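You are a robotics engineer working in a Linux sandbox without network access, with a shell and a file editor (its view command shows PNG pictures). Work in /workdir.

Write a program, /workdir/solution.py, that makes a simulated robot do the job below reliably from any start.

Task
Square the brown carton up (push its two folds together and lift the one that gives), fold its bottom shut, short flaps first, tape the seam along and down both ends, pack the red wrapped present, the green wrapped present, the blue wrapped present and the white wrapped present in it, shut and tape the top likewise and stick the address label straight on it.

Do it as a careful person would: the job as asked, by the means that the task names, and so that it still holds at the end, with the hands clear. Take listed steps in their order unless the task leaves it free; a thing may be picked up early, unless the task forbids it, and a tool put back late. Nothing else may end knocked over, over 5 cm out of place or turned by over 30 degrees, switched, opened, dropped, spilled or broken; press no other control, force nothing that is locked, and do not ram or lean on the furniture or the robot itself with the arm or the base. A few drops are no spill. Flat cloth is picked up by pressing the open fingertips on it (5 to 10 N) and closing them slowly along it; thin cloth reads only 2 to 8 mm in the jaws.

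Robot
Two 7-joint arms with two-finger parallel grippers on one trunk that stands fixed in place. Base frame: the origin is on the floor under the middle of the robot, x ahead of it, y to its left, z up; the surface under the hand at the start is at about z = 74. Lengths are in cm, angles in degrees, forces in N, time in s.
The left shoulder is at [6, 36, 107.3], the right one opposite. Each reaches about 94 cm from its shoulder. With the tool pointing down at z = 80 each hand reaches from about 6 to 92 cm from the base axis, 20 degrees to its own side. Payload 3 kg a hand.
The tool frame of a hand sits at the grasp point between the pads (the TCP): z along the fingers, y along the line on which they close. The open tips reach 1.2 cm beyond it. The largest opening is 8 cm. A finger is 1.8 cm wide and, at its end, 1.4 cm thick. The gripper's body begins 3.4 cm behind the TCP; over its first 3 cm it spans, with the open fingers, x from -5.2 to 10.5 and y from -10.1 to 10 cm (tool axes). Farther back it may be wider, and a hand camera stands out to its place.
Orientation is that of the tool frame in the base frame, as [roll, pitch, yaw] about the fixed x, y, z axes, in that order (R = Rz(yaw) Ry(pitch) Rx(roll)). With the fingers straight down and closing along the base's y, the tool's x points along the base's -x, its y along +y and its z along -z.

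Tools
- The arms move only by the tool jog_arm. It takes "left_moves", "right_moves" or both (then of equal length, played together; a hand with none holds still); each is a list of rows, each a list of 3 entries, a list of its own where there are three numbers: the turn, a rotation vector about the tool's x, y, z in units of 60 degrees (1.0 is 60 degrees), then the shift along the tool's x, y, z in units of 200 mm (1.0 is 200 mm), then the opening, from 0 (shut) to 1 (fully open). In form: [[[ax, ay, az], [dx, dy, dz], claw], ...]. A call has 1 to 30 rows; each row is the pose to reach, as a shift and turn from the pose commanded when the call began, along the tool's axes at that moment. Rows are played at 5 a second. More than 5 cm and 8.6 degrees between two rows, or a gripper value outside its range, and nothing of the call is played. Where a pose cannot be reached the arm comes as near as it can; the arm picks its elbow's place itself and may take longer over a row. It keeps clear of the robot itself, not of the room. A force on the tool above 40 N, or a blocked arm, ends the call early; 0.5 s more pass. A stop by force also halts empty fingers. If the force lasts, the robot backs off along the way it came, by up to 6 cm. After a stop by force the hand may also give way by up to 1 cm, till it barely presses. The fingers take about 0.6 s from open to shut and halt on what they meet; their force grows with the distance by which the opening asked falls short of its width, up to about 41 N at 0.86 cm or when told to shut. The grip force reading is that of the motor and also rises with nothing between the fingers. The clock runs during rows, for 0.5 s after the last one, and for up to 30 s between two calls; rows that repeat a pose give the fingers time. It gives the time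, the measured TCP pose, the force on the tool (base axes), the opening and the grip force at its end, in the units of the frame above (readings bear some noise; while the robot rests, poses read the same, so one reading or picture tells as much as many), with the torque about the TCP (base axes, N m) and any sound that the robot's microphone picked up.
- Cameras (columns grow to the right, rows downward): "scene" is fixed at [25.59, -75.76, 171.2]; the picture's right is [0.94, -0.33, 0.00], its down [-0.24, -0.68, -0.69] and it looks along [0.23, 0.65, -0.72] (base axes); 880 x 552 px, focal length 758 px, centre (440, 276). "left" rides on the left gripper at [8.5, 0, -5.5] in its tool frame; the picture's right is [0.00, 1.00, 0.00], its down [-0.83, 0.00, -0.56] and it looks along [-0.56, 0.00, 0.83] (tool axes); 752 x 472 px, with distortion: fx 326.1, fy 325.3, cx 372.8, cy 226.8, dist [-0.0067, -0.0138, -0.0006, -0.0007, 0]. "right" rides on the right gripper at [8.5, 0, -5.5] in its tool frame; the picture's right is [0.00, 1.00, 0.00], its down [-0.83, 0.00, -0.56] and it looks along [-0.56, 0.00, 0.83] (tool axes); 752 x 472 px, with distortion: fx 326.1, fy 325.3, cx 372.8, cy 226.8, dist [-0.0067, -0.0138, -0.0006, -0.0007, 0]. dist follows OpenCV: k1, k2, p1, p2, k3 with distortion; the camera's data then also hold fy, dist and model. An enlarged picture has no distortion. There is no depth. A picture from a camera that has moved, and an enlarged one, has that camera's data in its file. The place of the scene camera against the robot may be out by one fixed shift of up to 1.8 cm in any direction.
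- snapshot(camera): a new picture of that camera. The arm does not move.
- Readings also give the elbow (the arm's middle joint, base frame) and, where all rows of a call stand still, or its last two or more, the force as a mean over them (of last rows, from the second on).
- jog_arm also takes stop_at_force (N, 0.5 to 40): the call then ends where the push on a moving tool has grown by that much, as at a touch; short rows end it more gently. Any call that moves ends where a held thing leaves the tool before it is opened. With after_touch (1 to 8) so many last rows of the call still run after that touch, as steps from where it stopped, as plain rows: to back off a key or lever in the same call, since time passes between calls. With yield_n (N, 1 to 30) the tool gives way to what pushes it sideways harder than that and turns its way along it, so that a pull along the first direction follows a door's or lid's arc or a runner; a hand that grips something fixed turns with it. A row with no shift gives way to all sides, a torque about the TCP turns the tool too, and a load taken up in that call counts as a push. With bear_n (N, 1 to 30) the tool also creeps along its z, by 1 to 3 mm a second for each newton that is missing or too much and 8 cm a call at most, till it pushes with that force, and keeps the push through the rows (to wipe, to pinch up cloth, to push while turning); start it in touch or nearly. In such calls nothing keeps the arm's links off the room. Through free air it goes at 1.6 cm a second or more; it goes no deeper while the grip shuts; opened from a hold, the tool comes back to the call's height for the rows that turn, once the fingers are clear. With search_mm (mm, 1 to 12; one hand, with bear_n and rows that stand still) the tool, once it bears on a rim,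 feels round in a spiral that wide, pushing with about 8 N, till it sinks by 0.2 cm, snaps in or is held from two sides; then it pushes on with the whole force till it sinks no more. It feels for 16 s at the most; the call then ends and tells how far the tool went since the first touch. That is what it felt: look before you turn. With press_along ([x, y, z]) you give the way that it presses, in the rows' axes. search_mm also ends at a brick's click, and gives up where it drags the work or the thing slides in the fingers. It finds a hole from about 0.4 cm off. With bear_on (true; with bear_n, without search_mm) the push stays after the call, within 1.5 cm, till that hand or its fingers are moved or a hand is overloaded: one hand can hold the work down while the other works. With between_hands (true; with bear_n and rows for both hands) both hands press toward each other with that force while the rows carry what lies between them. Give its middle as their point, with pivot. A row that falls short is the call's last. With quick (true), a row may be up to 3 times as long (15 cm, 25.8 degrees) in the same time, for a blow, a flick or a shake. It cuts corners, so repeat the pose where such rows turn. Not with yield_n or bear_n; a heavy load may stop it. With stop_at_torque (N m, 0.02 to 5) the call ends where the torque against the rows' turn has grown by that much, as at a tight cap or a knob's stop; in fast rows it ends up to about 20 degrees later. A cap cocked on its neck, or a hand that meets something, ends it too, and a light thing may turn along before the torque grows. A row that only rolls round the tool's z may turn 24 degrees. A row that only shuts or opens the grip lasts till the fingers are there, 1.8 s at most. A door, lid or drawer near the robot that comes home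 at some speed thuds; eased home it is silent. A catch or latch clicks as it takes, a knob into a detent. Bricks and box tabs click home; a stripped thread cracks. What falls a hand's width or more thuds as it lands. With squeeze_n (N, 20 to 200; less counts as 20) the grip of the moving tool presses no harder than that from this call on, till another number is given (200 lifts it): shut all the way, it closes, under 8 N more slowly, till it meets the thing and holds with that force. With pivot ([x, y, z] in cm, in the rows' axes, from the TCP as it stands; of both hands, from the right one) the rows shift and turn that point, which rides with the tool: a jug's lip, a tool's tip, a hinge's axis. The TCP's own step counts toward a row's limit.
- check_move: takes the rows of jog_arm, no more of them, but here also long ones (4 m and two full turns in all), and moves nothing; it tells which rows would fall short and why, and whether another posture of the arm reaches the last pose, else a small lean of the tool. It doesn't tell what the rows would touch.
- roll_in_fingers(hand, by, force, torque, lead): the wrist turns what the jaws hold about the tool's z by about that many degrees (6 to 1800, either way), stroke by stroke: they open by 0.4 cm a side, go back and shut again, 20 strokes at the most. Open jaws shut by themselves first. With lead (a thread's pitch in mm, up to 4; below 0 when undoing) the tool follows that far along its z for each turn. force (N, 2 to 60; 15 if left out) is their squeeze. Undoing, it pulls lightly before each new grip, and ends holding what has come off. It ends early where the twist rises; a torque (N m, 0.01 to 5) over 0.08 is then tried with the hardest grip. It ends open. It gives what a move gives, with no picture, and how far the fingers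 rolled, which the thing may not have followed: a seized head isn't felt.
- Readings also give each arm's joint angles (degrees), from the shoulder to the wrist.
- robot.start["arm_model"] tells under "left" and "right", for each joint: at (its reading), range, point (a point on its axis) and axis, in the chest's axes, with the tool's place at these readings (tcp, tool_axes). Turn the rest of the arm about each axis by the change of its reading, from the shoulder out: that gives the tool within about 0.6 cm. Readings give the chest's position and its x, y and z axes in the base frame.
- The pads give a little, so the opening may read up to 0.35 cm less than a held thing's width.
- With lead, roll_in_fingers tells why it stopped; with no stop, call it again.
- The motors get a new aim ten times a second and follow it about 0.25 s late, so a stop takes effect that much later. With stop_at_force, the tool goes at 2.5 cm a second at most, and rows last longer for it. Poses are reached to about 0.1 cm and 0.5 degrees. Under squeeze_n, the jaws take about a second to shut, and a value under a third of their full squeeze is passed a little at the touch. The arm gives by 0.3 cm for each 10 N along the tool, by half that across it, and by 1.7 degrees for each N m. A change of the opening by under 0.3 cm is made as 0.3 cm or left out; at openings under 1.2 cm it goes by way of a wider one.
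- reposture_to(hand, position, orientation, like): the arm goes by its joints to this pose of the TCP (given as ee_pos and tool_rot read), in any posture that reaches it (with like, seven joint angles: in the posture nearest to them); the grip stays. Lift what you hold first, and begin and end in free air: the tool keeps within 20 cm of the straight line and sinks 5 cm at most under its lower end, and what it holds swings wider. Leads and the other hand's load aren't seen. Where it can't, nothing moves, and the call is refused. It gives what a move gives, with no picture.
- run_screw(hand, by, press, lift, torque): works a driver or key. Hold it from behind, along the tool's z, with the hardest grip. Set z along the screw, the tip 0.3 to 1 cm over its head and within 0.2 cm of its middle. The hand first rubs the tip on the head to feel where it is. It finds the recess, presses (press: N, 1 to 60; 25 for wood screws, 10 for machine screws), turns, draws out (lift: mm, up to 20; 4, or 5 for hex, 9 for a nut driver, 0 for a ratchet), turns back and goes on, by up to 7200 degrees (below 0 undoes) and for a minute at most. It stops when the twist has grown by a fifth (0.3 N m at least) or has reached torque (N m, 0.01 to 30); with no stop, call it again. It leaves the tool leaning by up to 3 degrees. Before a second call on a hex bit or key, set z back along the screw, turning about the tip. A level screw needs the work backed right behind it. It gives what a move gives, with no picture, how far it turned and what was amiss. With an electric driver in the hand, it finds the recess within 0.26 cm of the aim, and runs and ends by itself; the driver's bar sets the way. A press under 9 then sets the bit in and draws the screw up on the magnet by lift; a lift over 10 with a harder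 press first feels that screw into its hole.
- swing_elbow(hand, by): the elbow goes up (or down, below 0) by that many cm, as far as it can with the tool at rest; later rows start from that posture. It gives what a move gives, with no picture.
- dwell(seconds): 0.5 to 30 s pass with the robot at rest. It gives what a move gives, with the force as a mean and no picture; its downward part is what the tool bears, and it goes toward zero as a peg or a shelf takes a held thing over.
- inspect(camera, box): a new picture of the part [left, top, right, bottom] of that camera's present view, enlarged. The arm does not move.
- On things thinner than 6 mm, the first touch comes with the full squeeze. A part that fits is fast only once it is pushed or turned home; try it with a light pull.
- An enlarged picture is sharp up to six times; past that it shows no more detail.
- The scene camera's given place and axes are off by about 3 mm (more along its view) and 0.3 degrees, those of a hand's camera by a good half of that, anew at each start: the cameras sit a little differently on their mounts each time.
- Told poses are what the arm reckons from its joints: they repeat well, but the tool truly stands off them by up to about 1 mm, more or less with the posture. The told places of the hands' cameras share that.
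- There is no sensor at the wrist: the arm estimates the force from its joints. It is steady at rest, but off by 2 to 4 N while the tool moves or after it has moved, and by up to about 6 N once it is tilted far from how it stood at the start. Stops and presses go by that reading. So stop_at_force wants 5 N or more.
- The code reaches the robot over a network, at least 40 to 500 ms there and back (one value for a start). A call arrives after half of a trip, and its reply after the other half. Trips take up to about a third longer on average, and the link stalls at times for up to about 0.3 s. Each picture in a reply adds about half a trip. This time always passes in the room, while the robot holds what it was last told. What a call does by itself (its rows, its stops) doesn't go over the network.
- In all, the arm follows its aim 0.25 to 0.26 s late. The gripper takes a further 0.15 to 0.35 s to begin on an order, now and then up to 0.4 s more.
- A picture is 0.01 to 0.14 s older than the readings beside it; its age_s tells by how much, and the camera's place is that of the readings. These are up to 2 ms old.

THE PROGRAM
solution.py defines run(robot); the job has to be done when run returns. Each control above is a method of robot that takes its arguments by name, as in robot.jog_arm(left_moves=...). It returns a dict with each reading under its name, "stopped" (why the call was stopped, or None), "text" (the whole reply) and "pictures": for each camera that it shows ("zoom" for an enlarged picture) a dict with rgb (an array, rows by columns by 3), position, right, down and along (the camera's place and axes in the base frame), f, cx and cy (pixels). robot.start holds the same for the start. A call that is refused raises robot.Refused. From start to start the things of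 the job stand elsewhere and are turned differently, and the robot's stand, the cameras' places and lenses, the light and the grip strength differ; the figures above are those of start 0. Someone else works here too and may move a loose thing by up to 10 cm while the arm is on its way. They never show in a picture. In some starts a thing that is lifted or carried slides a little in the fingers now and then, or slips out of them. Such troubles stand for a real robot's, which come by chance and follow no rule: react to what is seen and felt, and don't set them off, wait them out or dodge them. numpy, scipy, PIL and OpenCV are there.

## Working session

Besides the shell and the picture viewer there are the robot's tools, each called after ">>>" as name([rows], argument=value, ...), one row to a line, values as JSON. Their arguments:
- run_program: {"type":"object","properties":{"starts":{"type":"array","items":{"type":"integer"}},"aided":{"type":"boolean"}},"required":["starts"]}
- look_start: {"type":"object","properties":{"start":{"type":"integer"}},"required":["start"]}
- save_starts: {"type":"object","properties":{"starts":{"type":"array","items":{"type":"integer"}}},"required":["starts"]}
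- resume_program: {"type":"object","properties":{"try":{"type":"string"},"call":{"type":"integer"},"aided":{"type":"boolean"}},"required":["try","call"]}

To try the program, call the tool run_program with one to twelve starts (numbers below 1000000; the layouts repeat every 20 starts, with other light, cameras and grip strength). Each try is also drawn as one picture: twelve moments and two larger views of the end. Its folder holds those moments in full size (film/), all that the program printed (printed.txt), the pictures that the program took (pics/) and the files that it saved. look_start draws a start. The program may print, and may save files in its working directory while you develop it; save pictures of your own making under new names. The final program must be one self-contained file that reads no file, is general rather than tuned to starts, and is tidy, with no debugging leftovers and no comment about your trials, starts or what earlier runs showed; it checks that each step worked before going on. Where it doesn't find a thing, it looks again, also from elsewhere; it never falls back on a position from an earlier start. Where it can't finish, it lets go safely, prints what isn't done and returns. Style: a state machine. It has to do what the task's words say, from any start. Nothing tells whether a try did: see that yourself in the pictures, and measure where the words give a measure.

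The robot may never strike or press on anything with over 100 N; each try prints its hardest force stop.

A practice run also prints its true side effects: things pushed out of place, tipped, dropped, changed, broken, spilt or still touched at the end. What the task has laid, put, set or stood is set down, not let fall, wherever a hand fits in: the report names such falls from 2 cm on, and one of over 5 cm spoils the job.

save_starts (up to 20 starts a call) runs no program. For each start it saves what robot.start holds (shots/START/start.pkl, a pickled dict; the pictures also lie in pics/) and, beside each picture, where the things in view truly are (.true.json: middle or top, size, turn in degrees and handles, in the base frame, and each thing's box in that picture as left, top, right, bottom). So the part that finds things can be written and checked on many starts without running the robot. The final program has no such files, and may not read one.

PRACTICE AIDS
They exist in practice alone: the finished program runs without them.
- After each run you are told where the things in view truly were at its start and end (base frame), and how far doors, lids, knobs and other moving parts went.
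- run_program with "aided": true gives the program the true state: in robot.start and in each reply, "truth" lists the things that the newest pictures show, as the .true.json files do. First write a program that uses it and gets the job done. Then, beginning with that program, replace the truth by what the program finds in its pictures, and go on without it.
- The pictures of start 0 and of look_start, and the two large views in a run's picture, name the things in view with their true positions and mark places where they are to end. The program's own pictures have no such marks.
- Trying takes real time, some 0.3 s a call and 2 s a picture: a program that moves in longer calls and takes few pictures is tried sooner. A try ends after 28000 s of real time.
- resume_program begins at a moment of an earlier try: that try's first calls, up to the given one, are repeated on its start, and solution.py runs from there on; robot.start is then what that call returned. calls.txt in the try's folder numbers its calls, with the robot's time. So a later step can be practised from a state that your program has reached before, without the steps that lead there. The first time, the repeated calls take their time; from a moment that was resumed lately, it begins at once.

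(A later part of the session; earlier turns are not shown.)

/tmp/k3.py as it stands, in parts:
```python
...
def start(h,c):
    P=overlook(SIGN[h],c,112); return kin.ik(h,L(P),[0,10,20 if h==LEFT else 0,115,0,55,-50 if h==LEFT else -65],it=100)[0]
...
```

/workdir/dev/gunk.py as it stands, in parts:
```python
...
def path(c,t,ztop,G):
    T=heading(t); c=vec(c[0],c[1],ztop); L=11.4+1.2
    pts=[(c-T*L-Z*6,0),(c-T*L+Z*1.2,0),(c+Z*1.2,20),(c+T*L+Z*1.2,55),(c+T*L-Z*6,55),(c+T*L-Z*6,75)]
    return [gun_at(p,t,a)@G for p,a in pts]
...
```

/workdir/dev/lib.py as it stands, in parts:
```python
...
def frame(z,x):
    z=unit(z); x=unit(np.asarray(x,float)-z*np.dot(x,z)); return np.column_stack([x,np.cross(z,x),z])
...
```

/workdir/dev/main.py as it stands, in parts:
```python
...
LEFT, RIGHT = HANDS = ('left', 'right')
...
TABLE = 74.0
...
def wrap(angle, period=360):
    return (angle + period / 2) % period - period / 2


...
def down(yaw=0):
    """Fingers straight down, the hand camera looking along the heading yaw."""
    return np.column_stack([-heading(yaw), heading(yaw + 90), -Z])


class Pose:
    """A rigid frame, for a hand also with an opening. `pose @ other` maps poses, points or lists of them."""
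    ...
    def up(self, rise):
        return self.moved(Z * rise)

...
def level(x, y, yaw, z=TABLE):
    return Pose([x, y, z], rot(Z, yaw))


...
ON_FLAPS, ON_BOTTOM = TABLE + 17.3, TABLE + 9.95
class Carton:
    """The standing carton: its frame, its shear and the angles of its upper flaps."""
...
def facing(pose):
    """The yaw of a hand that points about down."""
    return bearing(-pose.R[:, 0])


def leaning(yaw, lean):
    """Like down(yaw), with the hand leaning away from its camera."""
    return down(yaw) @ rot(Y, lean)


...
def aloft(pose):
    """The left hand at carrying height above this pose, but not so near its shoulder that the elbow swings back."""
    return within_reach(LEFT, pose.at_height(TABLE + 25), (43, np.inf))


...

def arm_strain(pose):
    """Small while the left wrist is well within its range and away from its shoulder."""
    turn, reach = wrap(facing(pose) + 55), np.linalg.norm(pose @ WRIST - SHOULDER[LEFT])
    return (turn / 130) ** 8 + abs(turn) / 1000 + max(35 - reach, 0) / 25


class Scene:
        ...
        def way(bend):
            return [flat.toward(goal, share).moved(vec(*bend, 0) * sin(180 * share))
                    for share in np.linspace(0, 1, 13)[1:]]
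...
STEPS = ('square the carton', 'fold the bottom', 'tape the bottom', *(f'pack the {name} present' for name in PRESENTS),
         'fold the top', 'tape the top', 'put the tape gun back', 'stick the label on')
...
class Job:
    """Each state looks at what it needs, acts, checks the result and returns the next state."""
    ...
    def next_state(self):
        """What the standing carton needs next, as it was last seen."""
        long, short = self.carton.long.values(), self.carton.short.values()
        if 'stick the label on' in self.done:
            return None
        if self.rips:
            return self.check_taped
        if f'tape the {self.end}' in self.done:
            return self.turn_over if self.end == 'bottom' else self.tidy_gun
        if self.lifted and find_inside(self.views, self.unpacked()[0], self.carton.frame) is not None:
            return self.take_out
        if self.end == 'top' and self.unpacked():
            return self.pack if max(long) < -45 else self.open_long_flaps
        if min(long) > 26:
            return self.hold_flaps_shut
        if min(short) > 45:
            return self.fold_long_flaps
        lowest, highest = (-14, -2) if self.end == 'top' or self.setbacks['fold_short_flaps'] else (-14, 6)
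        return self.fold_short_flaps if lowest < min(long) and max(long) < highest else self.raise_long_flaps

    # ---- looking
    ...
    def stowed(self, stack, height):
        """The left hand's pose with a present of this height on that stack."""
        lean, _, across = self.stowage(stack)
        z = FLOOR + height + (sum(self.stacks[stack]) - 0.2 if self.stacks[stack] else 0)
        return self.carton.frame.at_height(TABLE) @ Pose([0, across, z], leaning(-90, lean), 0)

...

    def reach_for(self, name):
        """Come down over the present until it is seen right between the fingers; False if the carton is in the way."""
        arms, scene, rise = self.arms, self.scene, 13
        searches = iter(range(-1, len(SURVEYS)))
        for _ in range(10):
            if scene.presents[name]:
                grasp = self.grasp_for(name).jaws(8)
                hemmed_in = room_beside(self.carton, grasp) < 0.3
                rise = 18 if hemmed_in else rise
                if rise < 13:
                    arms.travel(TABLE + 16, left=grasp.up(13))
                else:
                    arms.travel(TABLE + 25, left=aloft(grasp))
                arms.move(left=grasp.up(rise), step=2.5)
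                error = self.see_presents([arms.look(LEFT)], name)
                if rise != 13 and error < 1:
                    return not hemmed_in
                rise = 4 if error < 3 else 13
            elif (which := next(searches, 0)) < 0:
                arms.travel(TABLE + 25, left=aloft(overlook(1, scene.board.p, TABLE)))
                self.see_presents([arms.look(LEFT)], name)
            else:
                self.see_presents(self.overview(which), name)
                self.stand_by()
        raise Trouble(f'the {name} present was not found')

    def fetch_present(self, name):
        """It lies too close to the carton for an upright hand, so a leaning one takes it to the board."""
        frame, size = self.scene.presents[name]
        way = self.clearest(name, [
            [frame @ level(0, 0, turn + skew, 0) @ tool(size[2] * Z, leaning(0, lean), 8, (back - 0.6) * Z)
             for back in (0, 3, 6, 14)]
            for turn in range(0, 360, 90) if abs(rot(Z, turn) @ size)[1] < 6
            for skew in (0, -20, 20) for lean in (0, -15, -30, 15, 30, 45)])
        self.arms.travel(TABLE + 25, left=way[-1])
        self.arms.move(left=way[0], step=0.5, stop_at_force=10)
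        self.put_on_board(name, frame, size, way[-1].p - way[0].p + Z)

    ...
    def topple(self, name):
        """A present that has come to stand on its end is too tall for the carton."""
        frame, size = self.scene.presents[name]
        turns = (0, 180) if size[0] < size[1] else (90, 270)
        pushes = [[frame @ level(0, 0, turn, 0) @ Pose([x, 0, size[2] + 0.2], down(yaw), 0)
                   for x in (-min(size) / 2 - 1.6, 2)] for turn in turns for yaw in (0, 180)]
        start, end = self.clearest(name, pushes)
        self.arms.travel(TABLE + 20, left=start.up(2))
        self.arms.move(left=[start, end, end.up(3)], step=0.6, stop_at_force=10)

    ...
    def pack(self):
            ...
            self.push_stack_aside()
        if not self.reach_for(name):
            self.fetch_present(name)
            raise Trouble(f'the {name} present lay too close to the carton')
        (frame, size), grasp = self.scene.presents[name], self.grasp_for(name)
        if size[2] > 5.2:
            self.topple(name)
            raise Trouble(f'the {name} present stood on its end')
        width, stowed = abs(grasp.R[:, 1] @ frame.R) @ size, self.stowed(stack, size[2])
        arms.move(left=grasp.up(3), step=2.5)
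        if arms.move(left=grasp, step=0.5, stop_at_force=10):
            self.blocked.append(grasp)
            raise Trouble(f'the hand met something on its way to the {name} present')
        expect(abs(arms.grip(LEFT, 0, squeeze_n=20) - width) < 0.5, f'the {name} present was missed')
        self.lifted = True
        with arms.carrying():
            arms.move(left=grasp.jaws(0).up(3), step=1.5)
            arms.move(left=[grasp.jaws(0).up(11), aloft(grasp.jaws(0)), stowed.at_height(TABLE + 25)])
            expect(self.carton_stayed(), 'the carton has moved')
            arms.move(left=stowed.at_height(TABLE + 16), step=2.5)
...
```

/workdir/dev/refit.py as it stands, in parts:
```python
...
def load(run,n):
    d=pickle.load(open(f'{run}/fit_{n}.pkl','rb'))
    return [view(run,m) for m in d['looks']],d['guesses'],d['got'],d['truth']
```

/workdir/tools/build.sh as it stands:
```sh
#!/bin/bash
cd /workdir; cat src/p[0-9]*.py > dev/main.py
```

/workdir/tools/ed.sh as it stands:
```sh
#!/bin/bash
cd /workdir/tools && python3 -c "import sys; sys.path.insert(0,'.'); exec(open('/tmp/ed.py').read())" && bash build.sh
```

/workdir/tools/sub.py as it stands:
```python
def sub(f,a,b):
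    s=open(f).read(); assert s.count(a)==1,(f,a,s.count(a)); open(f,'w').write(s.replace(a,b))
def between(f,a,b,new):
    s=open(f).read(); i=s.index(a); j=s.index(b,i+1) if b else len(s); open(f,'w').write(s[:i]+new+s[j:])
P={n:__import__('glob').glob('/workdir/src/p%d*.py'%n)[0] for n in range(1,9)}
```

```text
truly, at the start (base frame, cm): brown carton middle [65.4, -2.6, 74.2], turned -116.0 degrees; wrapped present middle [60.7, 30.6, 76.5], turned -101.0 degrees; brown carton inside top [61.4, -0.6, 81.8], turned -116.0 degrees; wrapped present middle [58.2, 20.9, 76.7], turned -108.0 degrees; wrapped present middle [52.6, 32.7, 76.2], turned -106.0 degrees; wrapped present middle [50.1, 23.0, 76.4], turned -99.0 degrees; address label middle [75.4, 19.5, 81.5], turned -90.0 degrees; brown carton back top flap middle [66.8, -19.9, 75.1], turned to 0.0 degrees (shut 90.0, open 0.0); brown carton back wall middle [58.8, -16.0, 75.1], turned to 178.0 degrees (shut 90.0, open 0.0); brown carton front top flap middle [73.4, -6.5, 74.2], turned to 0.0 degrees (shut 90.0, open 0.0); brown carton left top flap middle [74.6, -3.1, 74.8], turned to 0.0 degrees (shut 90.0, open 0.0); brown carton right top flap middle [64.9, -22.9, 74.4], turned to -0.0 degrees (shut 90.0, open 0.0); brown carton left wall middle [66.9, 0.6, 74.8], turned to 2.0 degrees (shut 90.0, open 0.0); brown carton right wall middle [57.3, -19.2, 74.4], turned to 2.0 degrees (shut 90.0, open 0.0); brown carton back bottom flap middle [50.8, -12.1, 75.1], turned to 0.0 degrees (shut 90.0, open 0.0); present board middle [55.4, 26.8, 74.4], turned -104.0 degrees
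truly, at the end (base frame, cm): brown carton middle [57.3, 5.5, 79.2], turned 3.0 degrees; address label middle [57.4, 1.6, 84.5], turned -87.0 degrees; brown carton front top flap middle [57.5, 1.7, 84.3], turned to 90.1 degrees (shut 90.0, open 0.0); brown carton back top flap middle [58.6, -6.0, 84.3], turned to 90.2 degrees (shut 90.0, open 0.0); brown carton left top flap middle [50.7, -2.4, 83.9], turned to 89.9 degrees (shut 90.0, open 0.0); brown carton right top flap middle [65.4, -2.0, 83.9], turned to 89.9 degrees (shut 90.0, open 0.0); brown carton back wall middle [58.8, -9.8, 79.2], turned to 92.6 degrees (shut 90.0, open 0.0); brown carton left wall middle [46.9, -2.8, 79.2], turned to 87.4 degrees (shut 90.0, open 0.0); brown carton right wall middle [69.2, -1.6, 79.2], turned to 87.4 degrees (shut 90.0, open 0.0); label feeder middle [78.0, 19.5, 77.7], turned -90.0 degrees; present board middle [55.4, 26.8, 74.4], turned -104.0 degrees
truly, parts that move: brown carton back top flap turns from 90 (shut) to 0 (open) degrees: 0 at the start, -125.5 to 90.3 on the way, 90.2 at the end; brown carton back wall turns from 90 (shut) to 0 (open) degrees: 178 at the start, 45 to 178 on the way, 92.6 at the end; brown carton front top flap turns from 90 (shut) to 0 (open) degrees: 0 at the start, -126.5 to 90.3 on the way, 90.1 at the end; brown carton left top flap turns from 90 (shut) to 0 (open) degrees: 0 at the start, 0 to 119 on the way, 89.9 at the end; brown carton right top flap turns from 90 (shut) to 0 (open) degrees: -0 at the start, -0 to 118.1 on the way, 89.9 at the end; brown carton left wall turns from 90 (shut) to 0 (open) degrees: 2 at the start, 2 to 135 on the way, 87.4 at the end; brown carton right wall turns from 90 (shut) to 0 (open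) degrees: 2 at the start, 2 to 135 on the way, 87.4 at the end; brown carton back bottom flap turns from 90 (shut) to 0 (open) degrees: 0 at the start, -10 to 90.3 on the way, 90 at the end
All done.

start 388: the program ran to its end; ended at 884 s after 454 calls; force stops 0; side effects: none; picture: runs/100_start388/film.png
truly, at the start (base frame, cm): brown carton middle [51.9, -9.2, 74.2], turned -114.0 degrees; wrapped present middle [37.4, 21.9, 76.5], turned 6.0 degrees; brown carton inside top [47.9, -7.4, 81.8], turned -114.0 degrees; wrapped present middle [47.4, 22.4, 76.7], turned -1.0 degrees; wrapped present middle [37.8, 13.5, 76.2], turned 1.0 degrees; wrapped present middle [47.8, 14.0, 76.4], turned 8.0 degrees; address label middle [65.8, 24.2, 81.5], turned -72.0 degrees; present board middle [42.6, 18.0, 74.4], turned 3.0 degrees; brown carton back top flap middle [53.9, -26.5, 75.1], turned to 0.0 degrees (shut 90.0, open 0.0); brown carton back wall middle [45.8, -22.9, 75.1], turned to 178.0 degrees (shut 90.0, open 0.0); brown carton right top flap middle [52.1, -29.6, 74.4], turned to -0.0 degrees (shut 90.0, open 0.0); brown carton right wall middle [44.3, -26.1, 74.4], turned to 2.0 degrees (shut 90.0, open 0.0); brown carton front top flap middle [60.0, -12.9, 74.2], turned to 0.0 degrees (shut 90.0, open 0.0); brown carton left top flap middle [61.1, -9.5, 74.8], turned to 0.0 degrees (shut 90.0, open 0.0); brown carton left wall middle [53.4, -6.0, 74.8], turned to 2.0 degrees (shut 90.0, open 0.0); brown carton back bottom flap middle [37.7, -19.2, 75.1], turned to 0.0 degrees (shut 90.0, open 0.0)
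truly, at the end (base frame, cm): brown carton middle [49.6, -14.4, 79.2], turned 13.0 degrees; address label middle [50.5, -18.3, 84.5], turned -76.0 degrees; brown carton front top flap middle [50.4, -18.1, 84.3], turned to 90.3 degrees (shut 90.0, open 0.0); brown carton right top flap middle [58.8, -20.3, 83.9], turned to 90.0 degrees (shut 90.0, open 0.0); brown carton left top flap middle [44.4, -23.3, 83.9], turned to 90.0 degrees (shut 90.0, open 0.0); brown carton back top flap middle [52.8, -25.5, 84.3], turned to 90.2 degrees (shut 90.0, open 0.0); red tape gun middle [47.7, -45.3, 76.9], turned 9.0 degrees; brown carton right wall middle [62.5, -19.3, 79.2], turned to 87.4 degrees (shut 90.0, open 0.0); brown carton back wall middle [53.6, -29.2, 79.2], turned to 92.6 degrees (shut 90.0, open 0.0); brown carton left wall middle [40.7, -24.3, 79.2], turned to 87.4 degrees (shut 90.0, open 0.0); present board middle [42.6, 18.0, 74.4], turned 3.0 degrees; carton leaflet middle [82.8, -14.7, 87.3], turned -77.0 degrees; label feeder middle [68.3, 25.0, 77.7], turned -72.0 degrees
truly, parts that move: brown carton back top flap turns from 90 (shut) to 0 (open) degrees: 0 at the start, -126.1 to 90.3 on the way, 90.2 at the end; brown carton back wall turns from 90 (shut) to 0 (open) degrees: 178 at the start, 45.2 to 178 on the way, 92.6 at the end; brown carton right top flap turns from 90 (shut) to 0 (open) degrees: -0 at the start, -0 to 118.6 on the way, 90 at the end; brown carton right wall turns from 90 (shut) to 0 (open) degrees: 2 at the start, 2 to 134.8 on the way, 87.4 at the end; brown carton front top flap turns from 90 (shut) to 0 (open) degrees: 0 at the start, -125.8 to 90.3 on the way, 90.3 at the end; brown carton left top flap turns from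 90 (shut) to 0 (open) degrees: 0 at the start, -0.8 to 119.5 on the way, 90 at the end; brown carton left wall turns from 90 (shut) to 0 (open) degrees: 2 at the start, 2 to 134.8 on the way, 87.4 at the end; brown carton back bottom flap turns from 90 (shut) to 0 (open) degrees: 0 at the start, -15.9 to 90.3 on the way, 90 at the end
pack: stopped in row 8 (left hand): the held thing left the tool
pack: stopped in row 2 (left hand): the held thing left the tool
All done.

start 389: the program ran to its end; ended at 892 s after 399 calls; force stops 0; side effects: none; picture: runs/100_start389/film.png
truly, at the start (base frame, cm): brown carton middle [63.3, -9.0, 74.2], turned -108.0 degrees; wrapped present middle [48.6, 24.2, 76.5], turned -6.0 degrees; brown carton inside top [59.0, -7.6, 81.8], turned -108.0 degrees; wrapped present middle [58.5, 22.7, 76.7], turned -13.0 degrees; wrapped present middle [47.3, 15.9, 76.2], turned -11.0 degrees; wrapped present middle [57.2, 14.4, 76.4], turned -4.0 degrees; address label middle [77.8, 20.1, 81.5], turned -79.0 degrees; brown carton back bottom flap middle [50.1, -20.5, 75.1], turned to 0.0 degrees (shut 90.0, open 0.0); present board middle [52.9, 19.3, 74.4], turned -9.0 degrees; label feeder middle [80.3, 20.6, 77.7], turned -79.0 degrees; brown carton back wall middle [58.6, -23.2, 75.1], turned to 178.0 degrees (shut 90.0, open 0.0); brown carton front bottom flap middle [54.8, -6.2, 74.2], turned to 0.0 degrees (shut 90.0, open 0.0); brown carton right bottom flap middle [49.4, -23.9, 74.4], turned to -0.0 degrees (shut 90.0, open 0.0); brown carton left bottom flap middle [56.3, -3.0, 74.8], turned to 0.0 degrees (shut 90.0, open 0.0); brown carton right wall middle [57.4, -26.6, 74.4], turned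 to 2.0 degrees (shut 90.0, open 0.0); brown carton left wall middle [64.4, -5.7, 74.8], turned to 2.0 degrees (shut 90.0, open 0.0)
truly, at the end (base frame, cm): brown carton middle [58.3, 0.9, 79.2], turned 2.0 degrees; address label middle [58.3, -3.0, 84.5], turned -88.0 degrees; brown carton front top flap middle [58.4, -2.9, 84.3], turned to 90.3 degrees (shut 90.0, open 0.0); brown carton back top flap middle [59.4, -10.6, 84.3], turned to 90.1 degrees (shut 90.0, open 0.0); brown carton left top flap middle [51.5, -6.9, 83.9], turned to 90.0 degrees (shut 90.0, open 0.0); brown carton right top flap middle [66.3, -6.6, 83.9], turned to 90.0 degrees (shut 90.0, open 0.0); brown carton back wall middle [59.5, -14.4, 79.2], turned to 92.6 degrees (shut 90.0, open 0.0); brown carton left wall middle [47.7, -7.2, 79.2], turned to 87.4 degrees (shut 90.0, open 0.0); brown carton right wall middle [70.1, -6.3, 79.2], turned to 87.4 degrees (shut 90.0, open 0.0); red tape gun middle [60.2, -46.6, 76.9], turned -10.0 degrees; present board middle [52.9, 19.3, 74.4], turned -9.0 degrees; carton leaflet middle [92.8, -12.3, 87.3], turned -98.0 degrees
truly, parts that move: brown carton back bottom flap turns from 90 (shut) to 0 (open) degrees: 0 at the start, -16.1 to 90.3 on the way, 90 at the end; brown carton back wall turns from 90 (shut) to 0 (open) degrees: 178 at the start, 45 to 178 on the way, 92.6 at the end; brown carton front bottom flap turns from 90 (shut) to 0 (open) degrees: 0 at the start, -4.4 to 90.3 on the way, 90 at the end; brown carton right bottom flap turns from 90 (shut) to 0 (open) degrees: -0 at the start, -0 to 115.9 on the way, 89.7 at the end; brown carton left bottom flap turns from 90 (shut) to 0 (open) degrees: 0 at the start, 0 to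 120 on the way, 89.7 at the end; brown carton right wall turns from 90 (shut) to 0 (open) degrees: 2 at the start, 2 to 135 on the way, 87.4 at the end; brown carton left wall turns from 90 (shut) to 0 (open) degrees: 2 at the start, 2 to 135 on the way, 87.4 at the end; brown carton back top flap turns from 90 (shut) to 0 (open) degrees: 0 at the start, -124.9 to 90.3 on the way, 90.1 at the end
All done.
```

```bash
cd /workdir; R=runs/100_start385; n=$(grep -n "blocked" $R/calls.txt | head -1 | cut -d: -f1); echo first $n; wc -l $R/calls.txt; tail -n +215 $R/calls.txt | cut -c1-170 | head -60; ls $R/pics | tail -12; python3 - <<'E'
import json,glob
for f in sorted(glob.glob('/workdir/runs/100_start385/pics/*_left.json'))[-6:]:
    d=json.load(open(f)); print(f[-13:],d.get('position'),d.get('along'),d.get('right'))
E
ls /tmp/*.py | head -40
```

```text
first
288 runs/100_start385/calls.txt
215 425.4 s jog_arm
216 427.6 s jog_arm
217 429.3 s jog_arm
218 430.9 s jog_arm
219 431.1 s snapshot
220 433.3 s jog_arm
221 434.8 s jog_arm
222 435.1 s snapshot
223 437.3 s jog_arm
224 439.3 s jog_arm
225 441.0 s jog_arm
226 442.1 s jog_arm
227 446.7 s jog_arm
228 446.9 s snapshot
229 448.9 s jog_arm
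230 454.7 s jog_arm
231 455.8 s jog_arm
232 461.2 s jog_arm
233 463.6 s jog_arm
234 465.7 s jog_arm
235 465.9 s snapshot
236 466.3 s snapshot
237 469.0 s jog_arm
238 471.2 s jog_arm
239 473.2 s jog_arm
240 474.3 s jog_arm
241 475.9 s jog_arm
242 476.1 s snapshot
243 477.9 s jog_arm
244 479.5 s jog_arm
245 479.7 s snapshot
246 482.0 s jog_arm
247 484.0 s jog_arm
248 485.7 s jog_arm
249 486.8 s jog_arm
250 487.5 s jog_arm
251 488.9 s jog_arm
252 492.0 s jog_arm
253 494.1 s jog_arm
254 495.9 s jog_arm
255 498.6 s jog_arm
256 500.1 s jog_arm
257 500.3 s snapshot
258 500.7 s snapshot
259 503.5 s jog_arm
260 505.8 s jog_arm
261 507.8 s jog_arm
262 508.9 s jog_arm
263 510.4 s jog_arm
264 510.7 s snapshot
265 513.2 s jog_arm
266 514.7 s jog_arm
267 516.0 s swing_elbow
268 517.4 s jog_arm
269 519.3 s jog_arm
270 520.8 s jog_arm
271 521.8 s swing_elbow
272 522.8 s jog_arm
273 524.0 s jog_arm
274 525.1 s jog_arm
277_right.json
277_right.png
284_left.json
284_left.png
287_left.json
287_left.png
300_left.json
300_left.png
301_right.json
301_right.png
307_left.json
307_left.png
262_left.json [49.6, 36.77, 89.02] [0.1481, -0.2951, -0.944] [0.8894, 0.4571, -0.0033]
276_left.json [42.92, 7.51, 117.4] [0.237, -0.5119, -0.8257] [0.9061, 0.4231, -0.0023]
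284_left.json [62.33, 21.87, 98.94] [-0.2279, -0.0859, -0.9699] [0.3426, -0.9395, 0.0027]
287_left.json [62.3, 22.1, 89.96] [-0.228, -0.0866, -0.9698] [0.3427, -0.9394, 0.0033]
300_left.json [42.94, 7.51, 117.38] [0.2392, -0.5132, -0.8244] [0.9057, 0.4238, -0.0011]
307_left.json [62.38, 22.01, 99.09] [-0.2294, -0.0776, -0.9702] [0.3419, -0.9397, -0.0057]
/tmp/a.py
/tmp/br.py
/tmp/c.py
/tmp/case.py
/tmp/d.py
/tmp/dr.py
/tmp/e.py
/tmp/ed.py
/tmp/edge.py
/tmp/edge2.py
/tmp/ends.py
/tmp/fit2.py
/tmp/fitstat.py
/tmp/flute.py
/tmp/flute2.py
/tmp/g.py
/tmp/g1.py
/tmp/h1.py
/tmp/h2.py
/tmp/ins.py
/tmp/inside.py
/tmp/k.py
/tmp/k1.py
/tmp/k2.py
/tmp/k3.py
/tmp/lab.py
/tmp/lab2.py
/tmp/lab3.py
/tmp/lab4.py
/tmp/mk.py
/tmp/pl.py
/tmp/pres.py
/tmp/pv.py
/tmp/pv2.py
/tmp/rb.py
/tmp/rooms.py
/tmp/t.py
/tmp/t2.py
/tmp/t3.py
/tmp/t4.py
```

View /workdir/runs/100_start385/film.png

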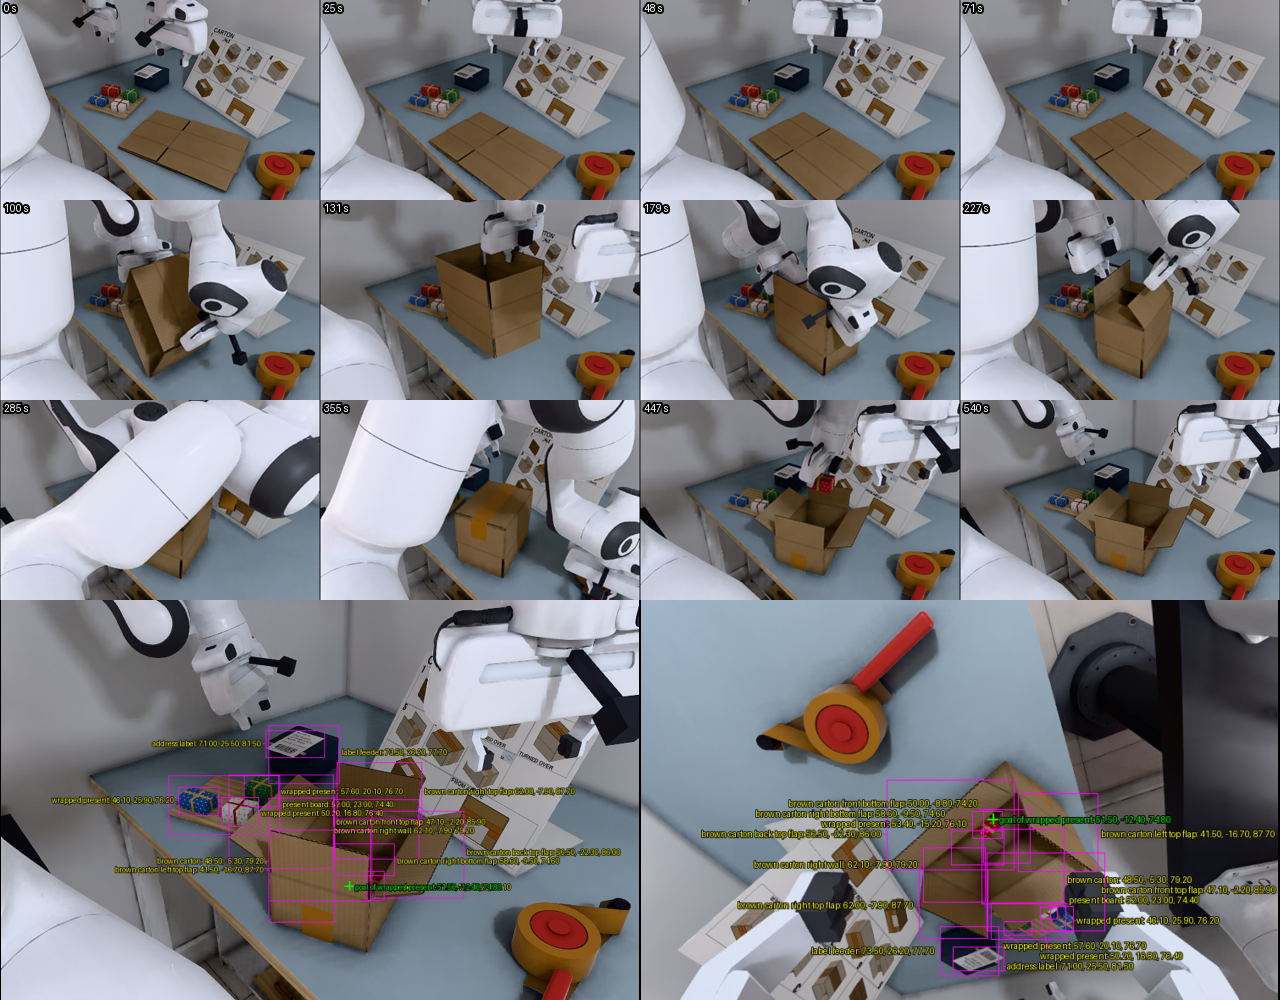

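```bash
cd /workdir && cat > /tmp/ed.py <<'E'
from sub import *
sub(P[6], '''def arm_strain(pose):
''', '''def wrist_turn(pose):
    """How far the left hand, pointing about down, is turned from the middle of its range."""
    return wrap(facing(pose) + 55)


def arm_strain(pose):
''')
sub(P[6], '''turn, reach = wrap(facing(pose) + 55), np''', '''turn, reach = wrist_turn(pose), np''')
sub(P[8], '''self.setbacks['fold_short_flaps'] else (-14, 6)
''', '''self.setbacks['fold_short_flaps'] else (-14, 6)
        highest += 3 * self.setbacks['raise_long_flaps']
''')
sub(P[8], '''    def reach_for(self, name):
''', '''    def turn_toward(self, pose):
        """Half a turn of the left wrist goes by way of the middle of its range."""
        aim = self.arms.aim[LEFT]
        if abs(wrist_turn(pose) - wrist_turn(aim)) > 150:
            self.arms.travel(TABLE + 25, left=aloft(Pose(aim.p, down(-55), 8)))

    def reach_for(self, name):
''')
sub(P[8], '''                rise = 18 if hemmed_in else rise
''', '''                rise = 18 if hemmed_in else rise
                self.turn_toward(grasp)
''')
sub(P[8], '''        self.arms.travel(TABLE + 25, left=way[-1])
''', '''        self.turn_toward(way[-1])
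        self.arms.travel(TABLE + 25, left=way[-1])
''')
sub(P[8], '''        self.arms.travel(TABLE + 20, left=start.up(2))
''', '''        self.turn_toward(start)
        self.arms.travel(TABLE + 20, left=start.up(2))
''')
sub(P[8], '''        width, stowed = abs(grasp.R[:, 1] @ frame.R) @ size, self.stowed(stack, size[2])
''', '''        width, stowed = abs(grasp.R[:, 1] @ frame.R) @ size, self.stowed(stack, size[2])
        if self.turn_toward(grasp):
            arms.travel(TABLE + 25, left=grasp.up(13))
''')
sub(P[8], '''        """Half a turn of the left wrist goes by way of the middle of its range."""
        aim = self.arms.aim[LEFT]
        if abs(wrist_turn(pose) - wrist_turn(aim)) > 150:
            self.arms.travel(TABLE + 25, left=aloft(Pose(aim.p, down(-55), 8)))
''', '''        """Half a turn of the left wrist goes by way of the middle of its range; True if it had to."""
        aim = self.arms.aim[LEFT]
        half_turn = abs(wrist_turn(pose) - wrist_turn(aim)) > 150
        if half_turn:
            self.arms.travel(TABLE + 25, left=aloft(Pose(aim.p, down(-55), 8)))
        return half_turn
''')
E
bash tools/ed.sh; diff dev/main_100.py dev/main.py; python3 - <<'E' && cp dev/main.py solution.py && cp dev/main.py dev/main_101.py && echo COPIED
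import sys; sys.path.insert(0,'/workdir/dev')
from main import *
class A:
    aim={LEFT:Pose([57,20,90],leaning(-160,20),8)}
    def travel(s,h,left): print('via',left.p,facing(left))
j=Job.__new__(Job); j.arms=A()
print(j.turn_toward(Pose([57,20,78],leaning(20,20),8)), j.turn_toward(Pose([57,20,78],leaning(-70,20),8)), arm_strain(A.aim[LEFT]))
j.done=set(STEPS[:7]); j.rips=0; j.lifted=False; j.setbacks=Counter(); j.carton=Carton(level(50,0,0,ON_BOTTOM),0,(0,-5))
print(j.next_state().__name__); j.setbacks['raise_long_flaps']=1; print(j.next_state().__name__)
E
```

```text
994a995,999
> def wrist_turn(pose):
>     """How far the left hand, pointing about down, is turned from the middle of its range."""
>     return wrap(facing(pose) + 55)
> 
> 
997c1002
<     turn, reach = wrap(facing(pose) + 55), np.linalg.norm(pose @ WRIST - SHOULDER[LEFT])
---
>     turn, reach = wrist_turn(pose), np.linalg.norm(pose @ WRIST - SHOULDER[LEFT])
1339a1345
>         highest += 3 * self.setbacks['raise_long_flaps']
1928a1935,1942
>     def turn_toward(self, pose):
>         """Half a turn of the left wrist goes by way of the middle of its range; True if it had to."""
>         aim = self.arms.aim[LEFT]
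>         half_turn = abs(wrist_turn(pose) - wrist_turn(aim)) > 150
>         if half_turn:
>             self.arms.travel(TABLE + 25, left=aloft(Pose(aim.p, down(-55), 8)))
>         return half_turn
> 
1937a1952
>                 self.turn_toward(grasp)
1962a1978
>         self.turn_toward(way[-1])
1987a2004
>         self.turn_toward(start)
2018a2036,2037
>         if self.turn_toward(grasp):
>             arms.travel(TABLE + 25, left=grasp.up(13))
via [57. 20. 99.] -55.0
True False 0.2861204856889364
raise_long_flaps
fold_short_flaps
COPIED
```

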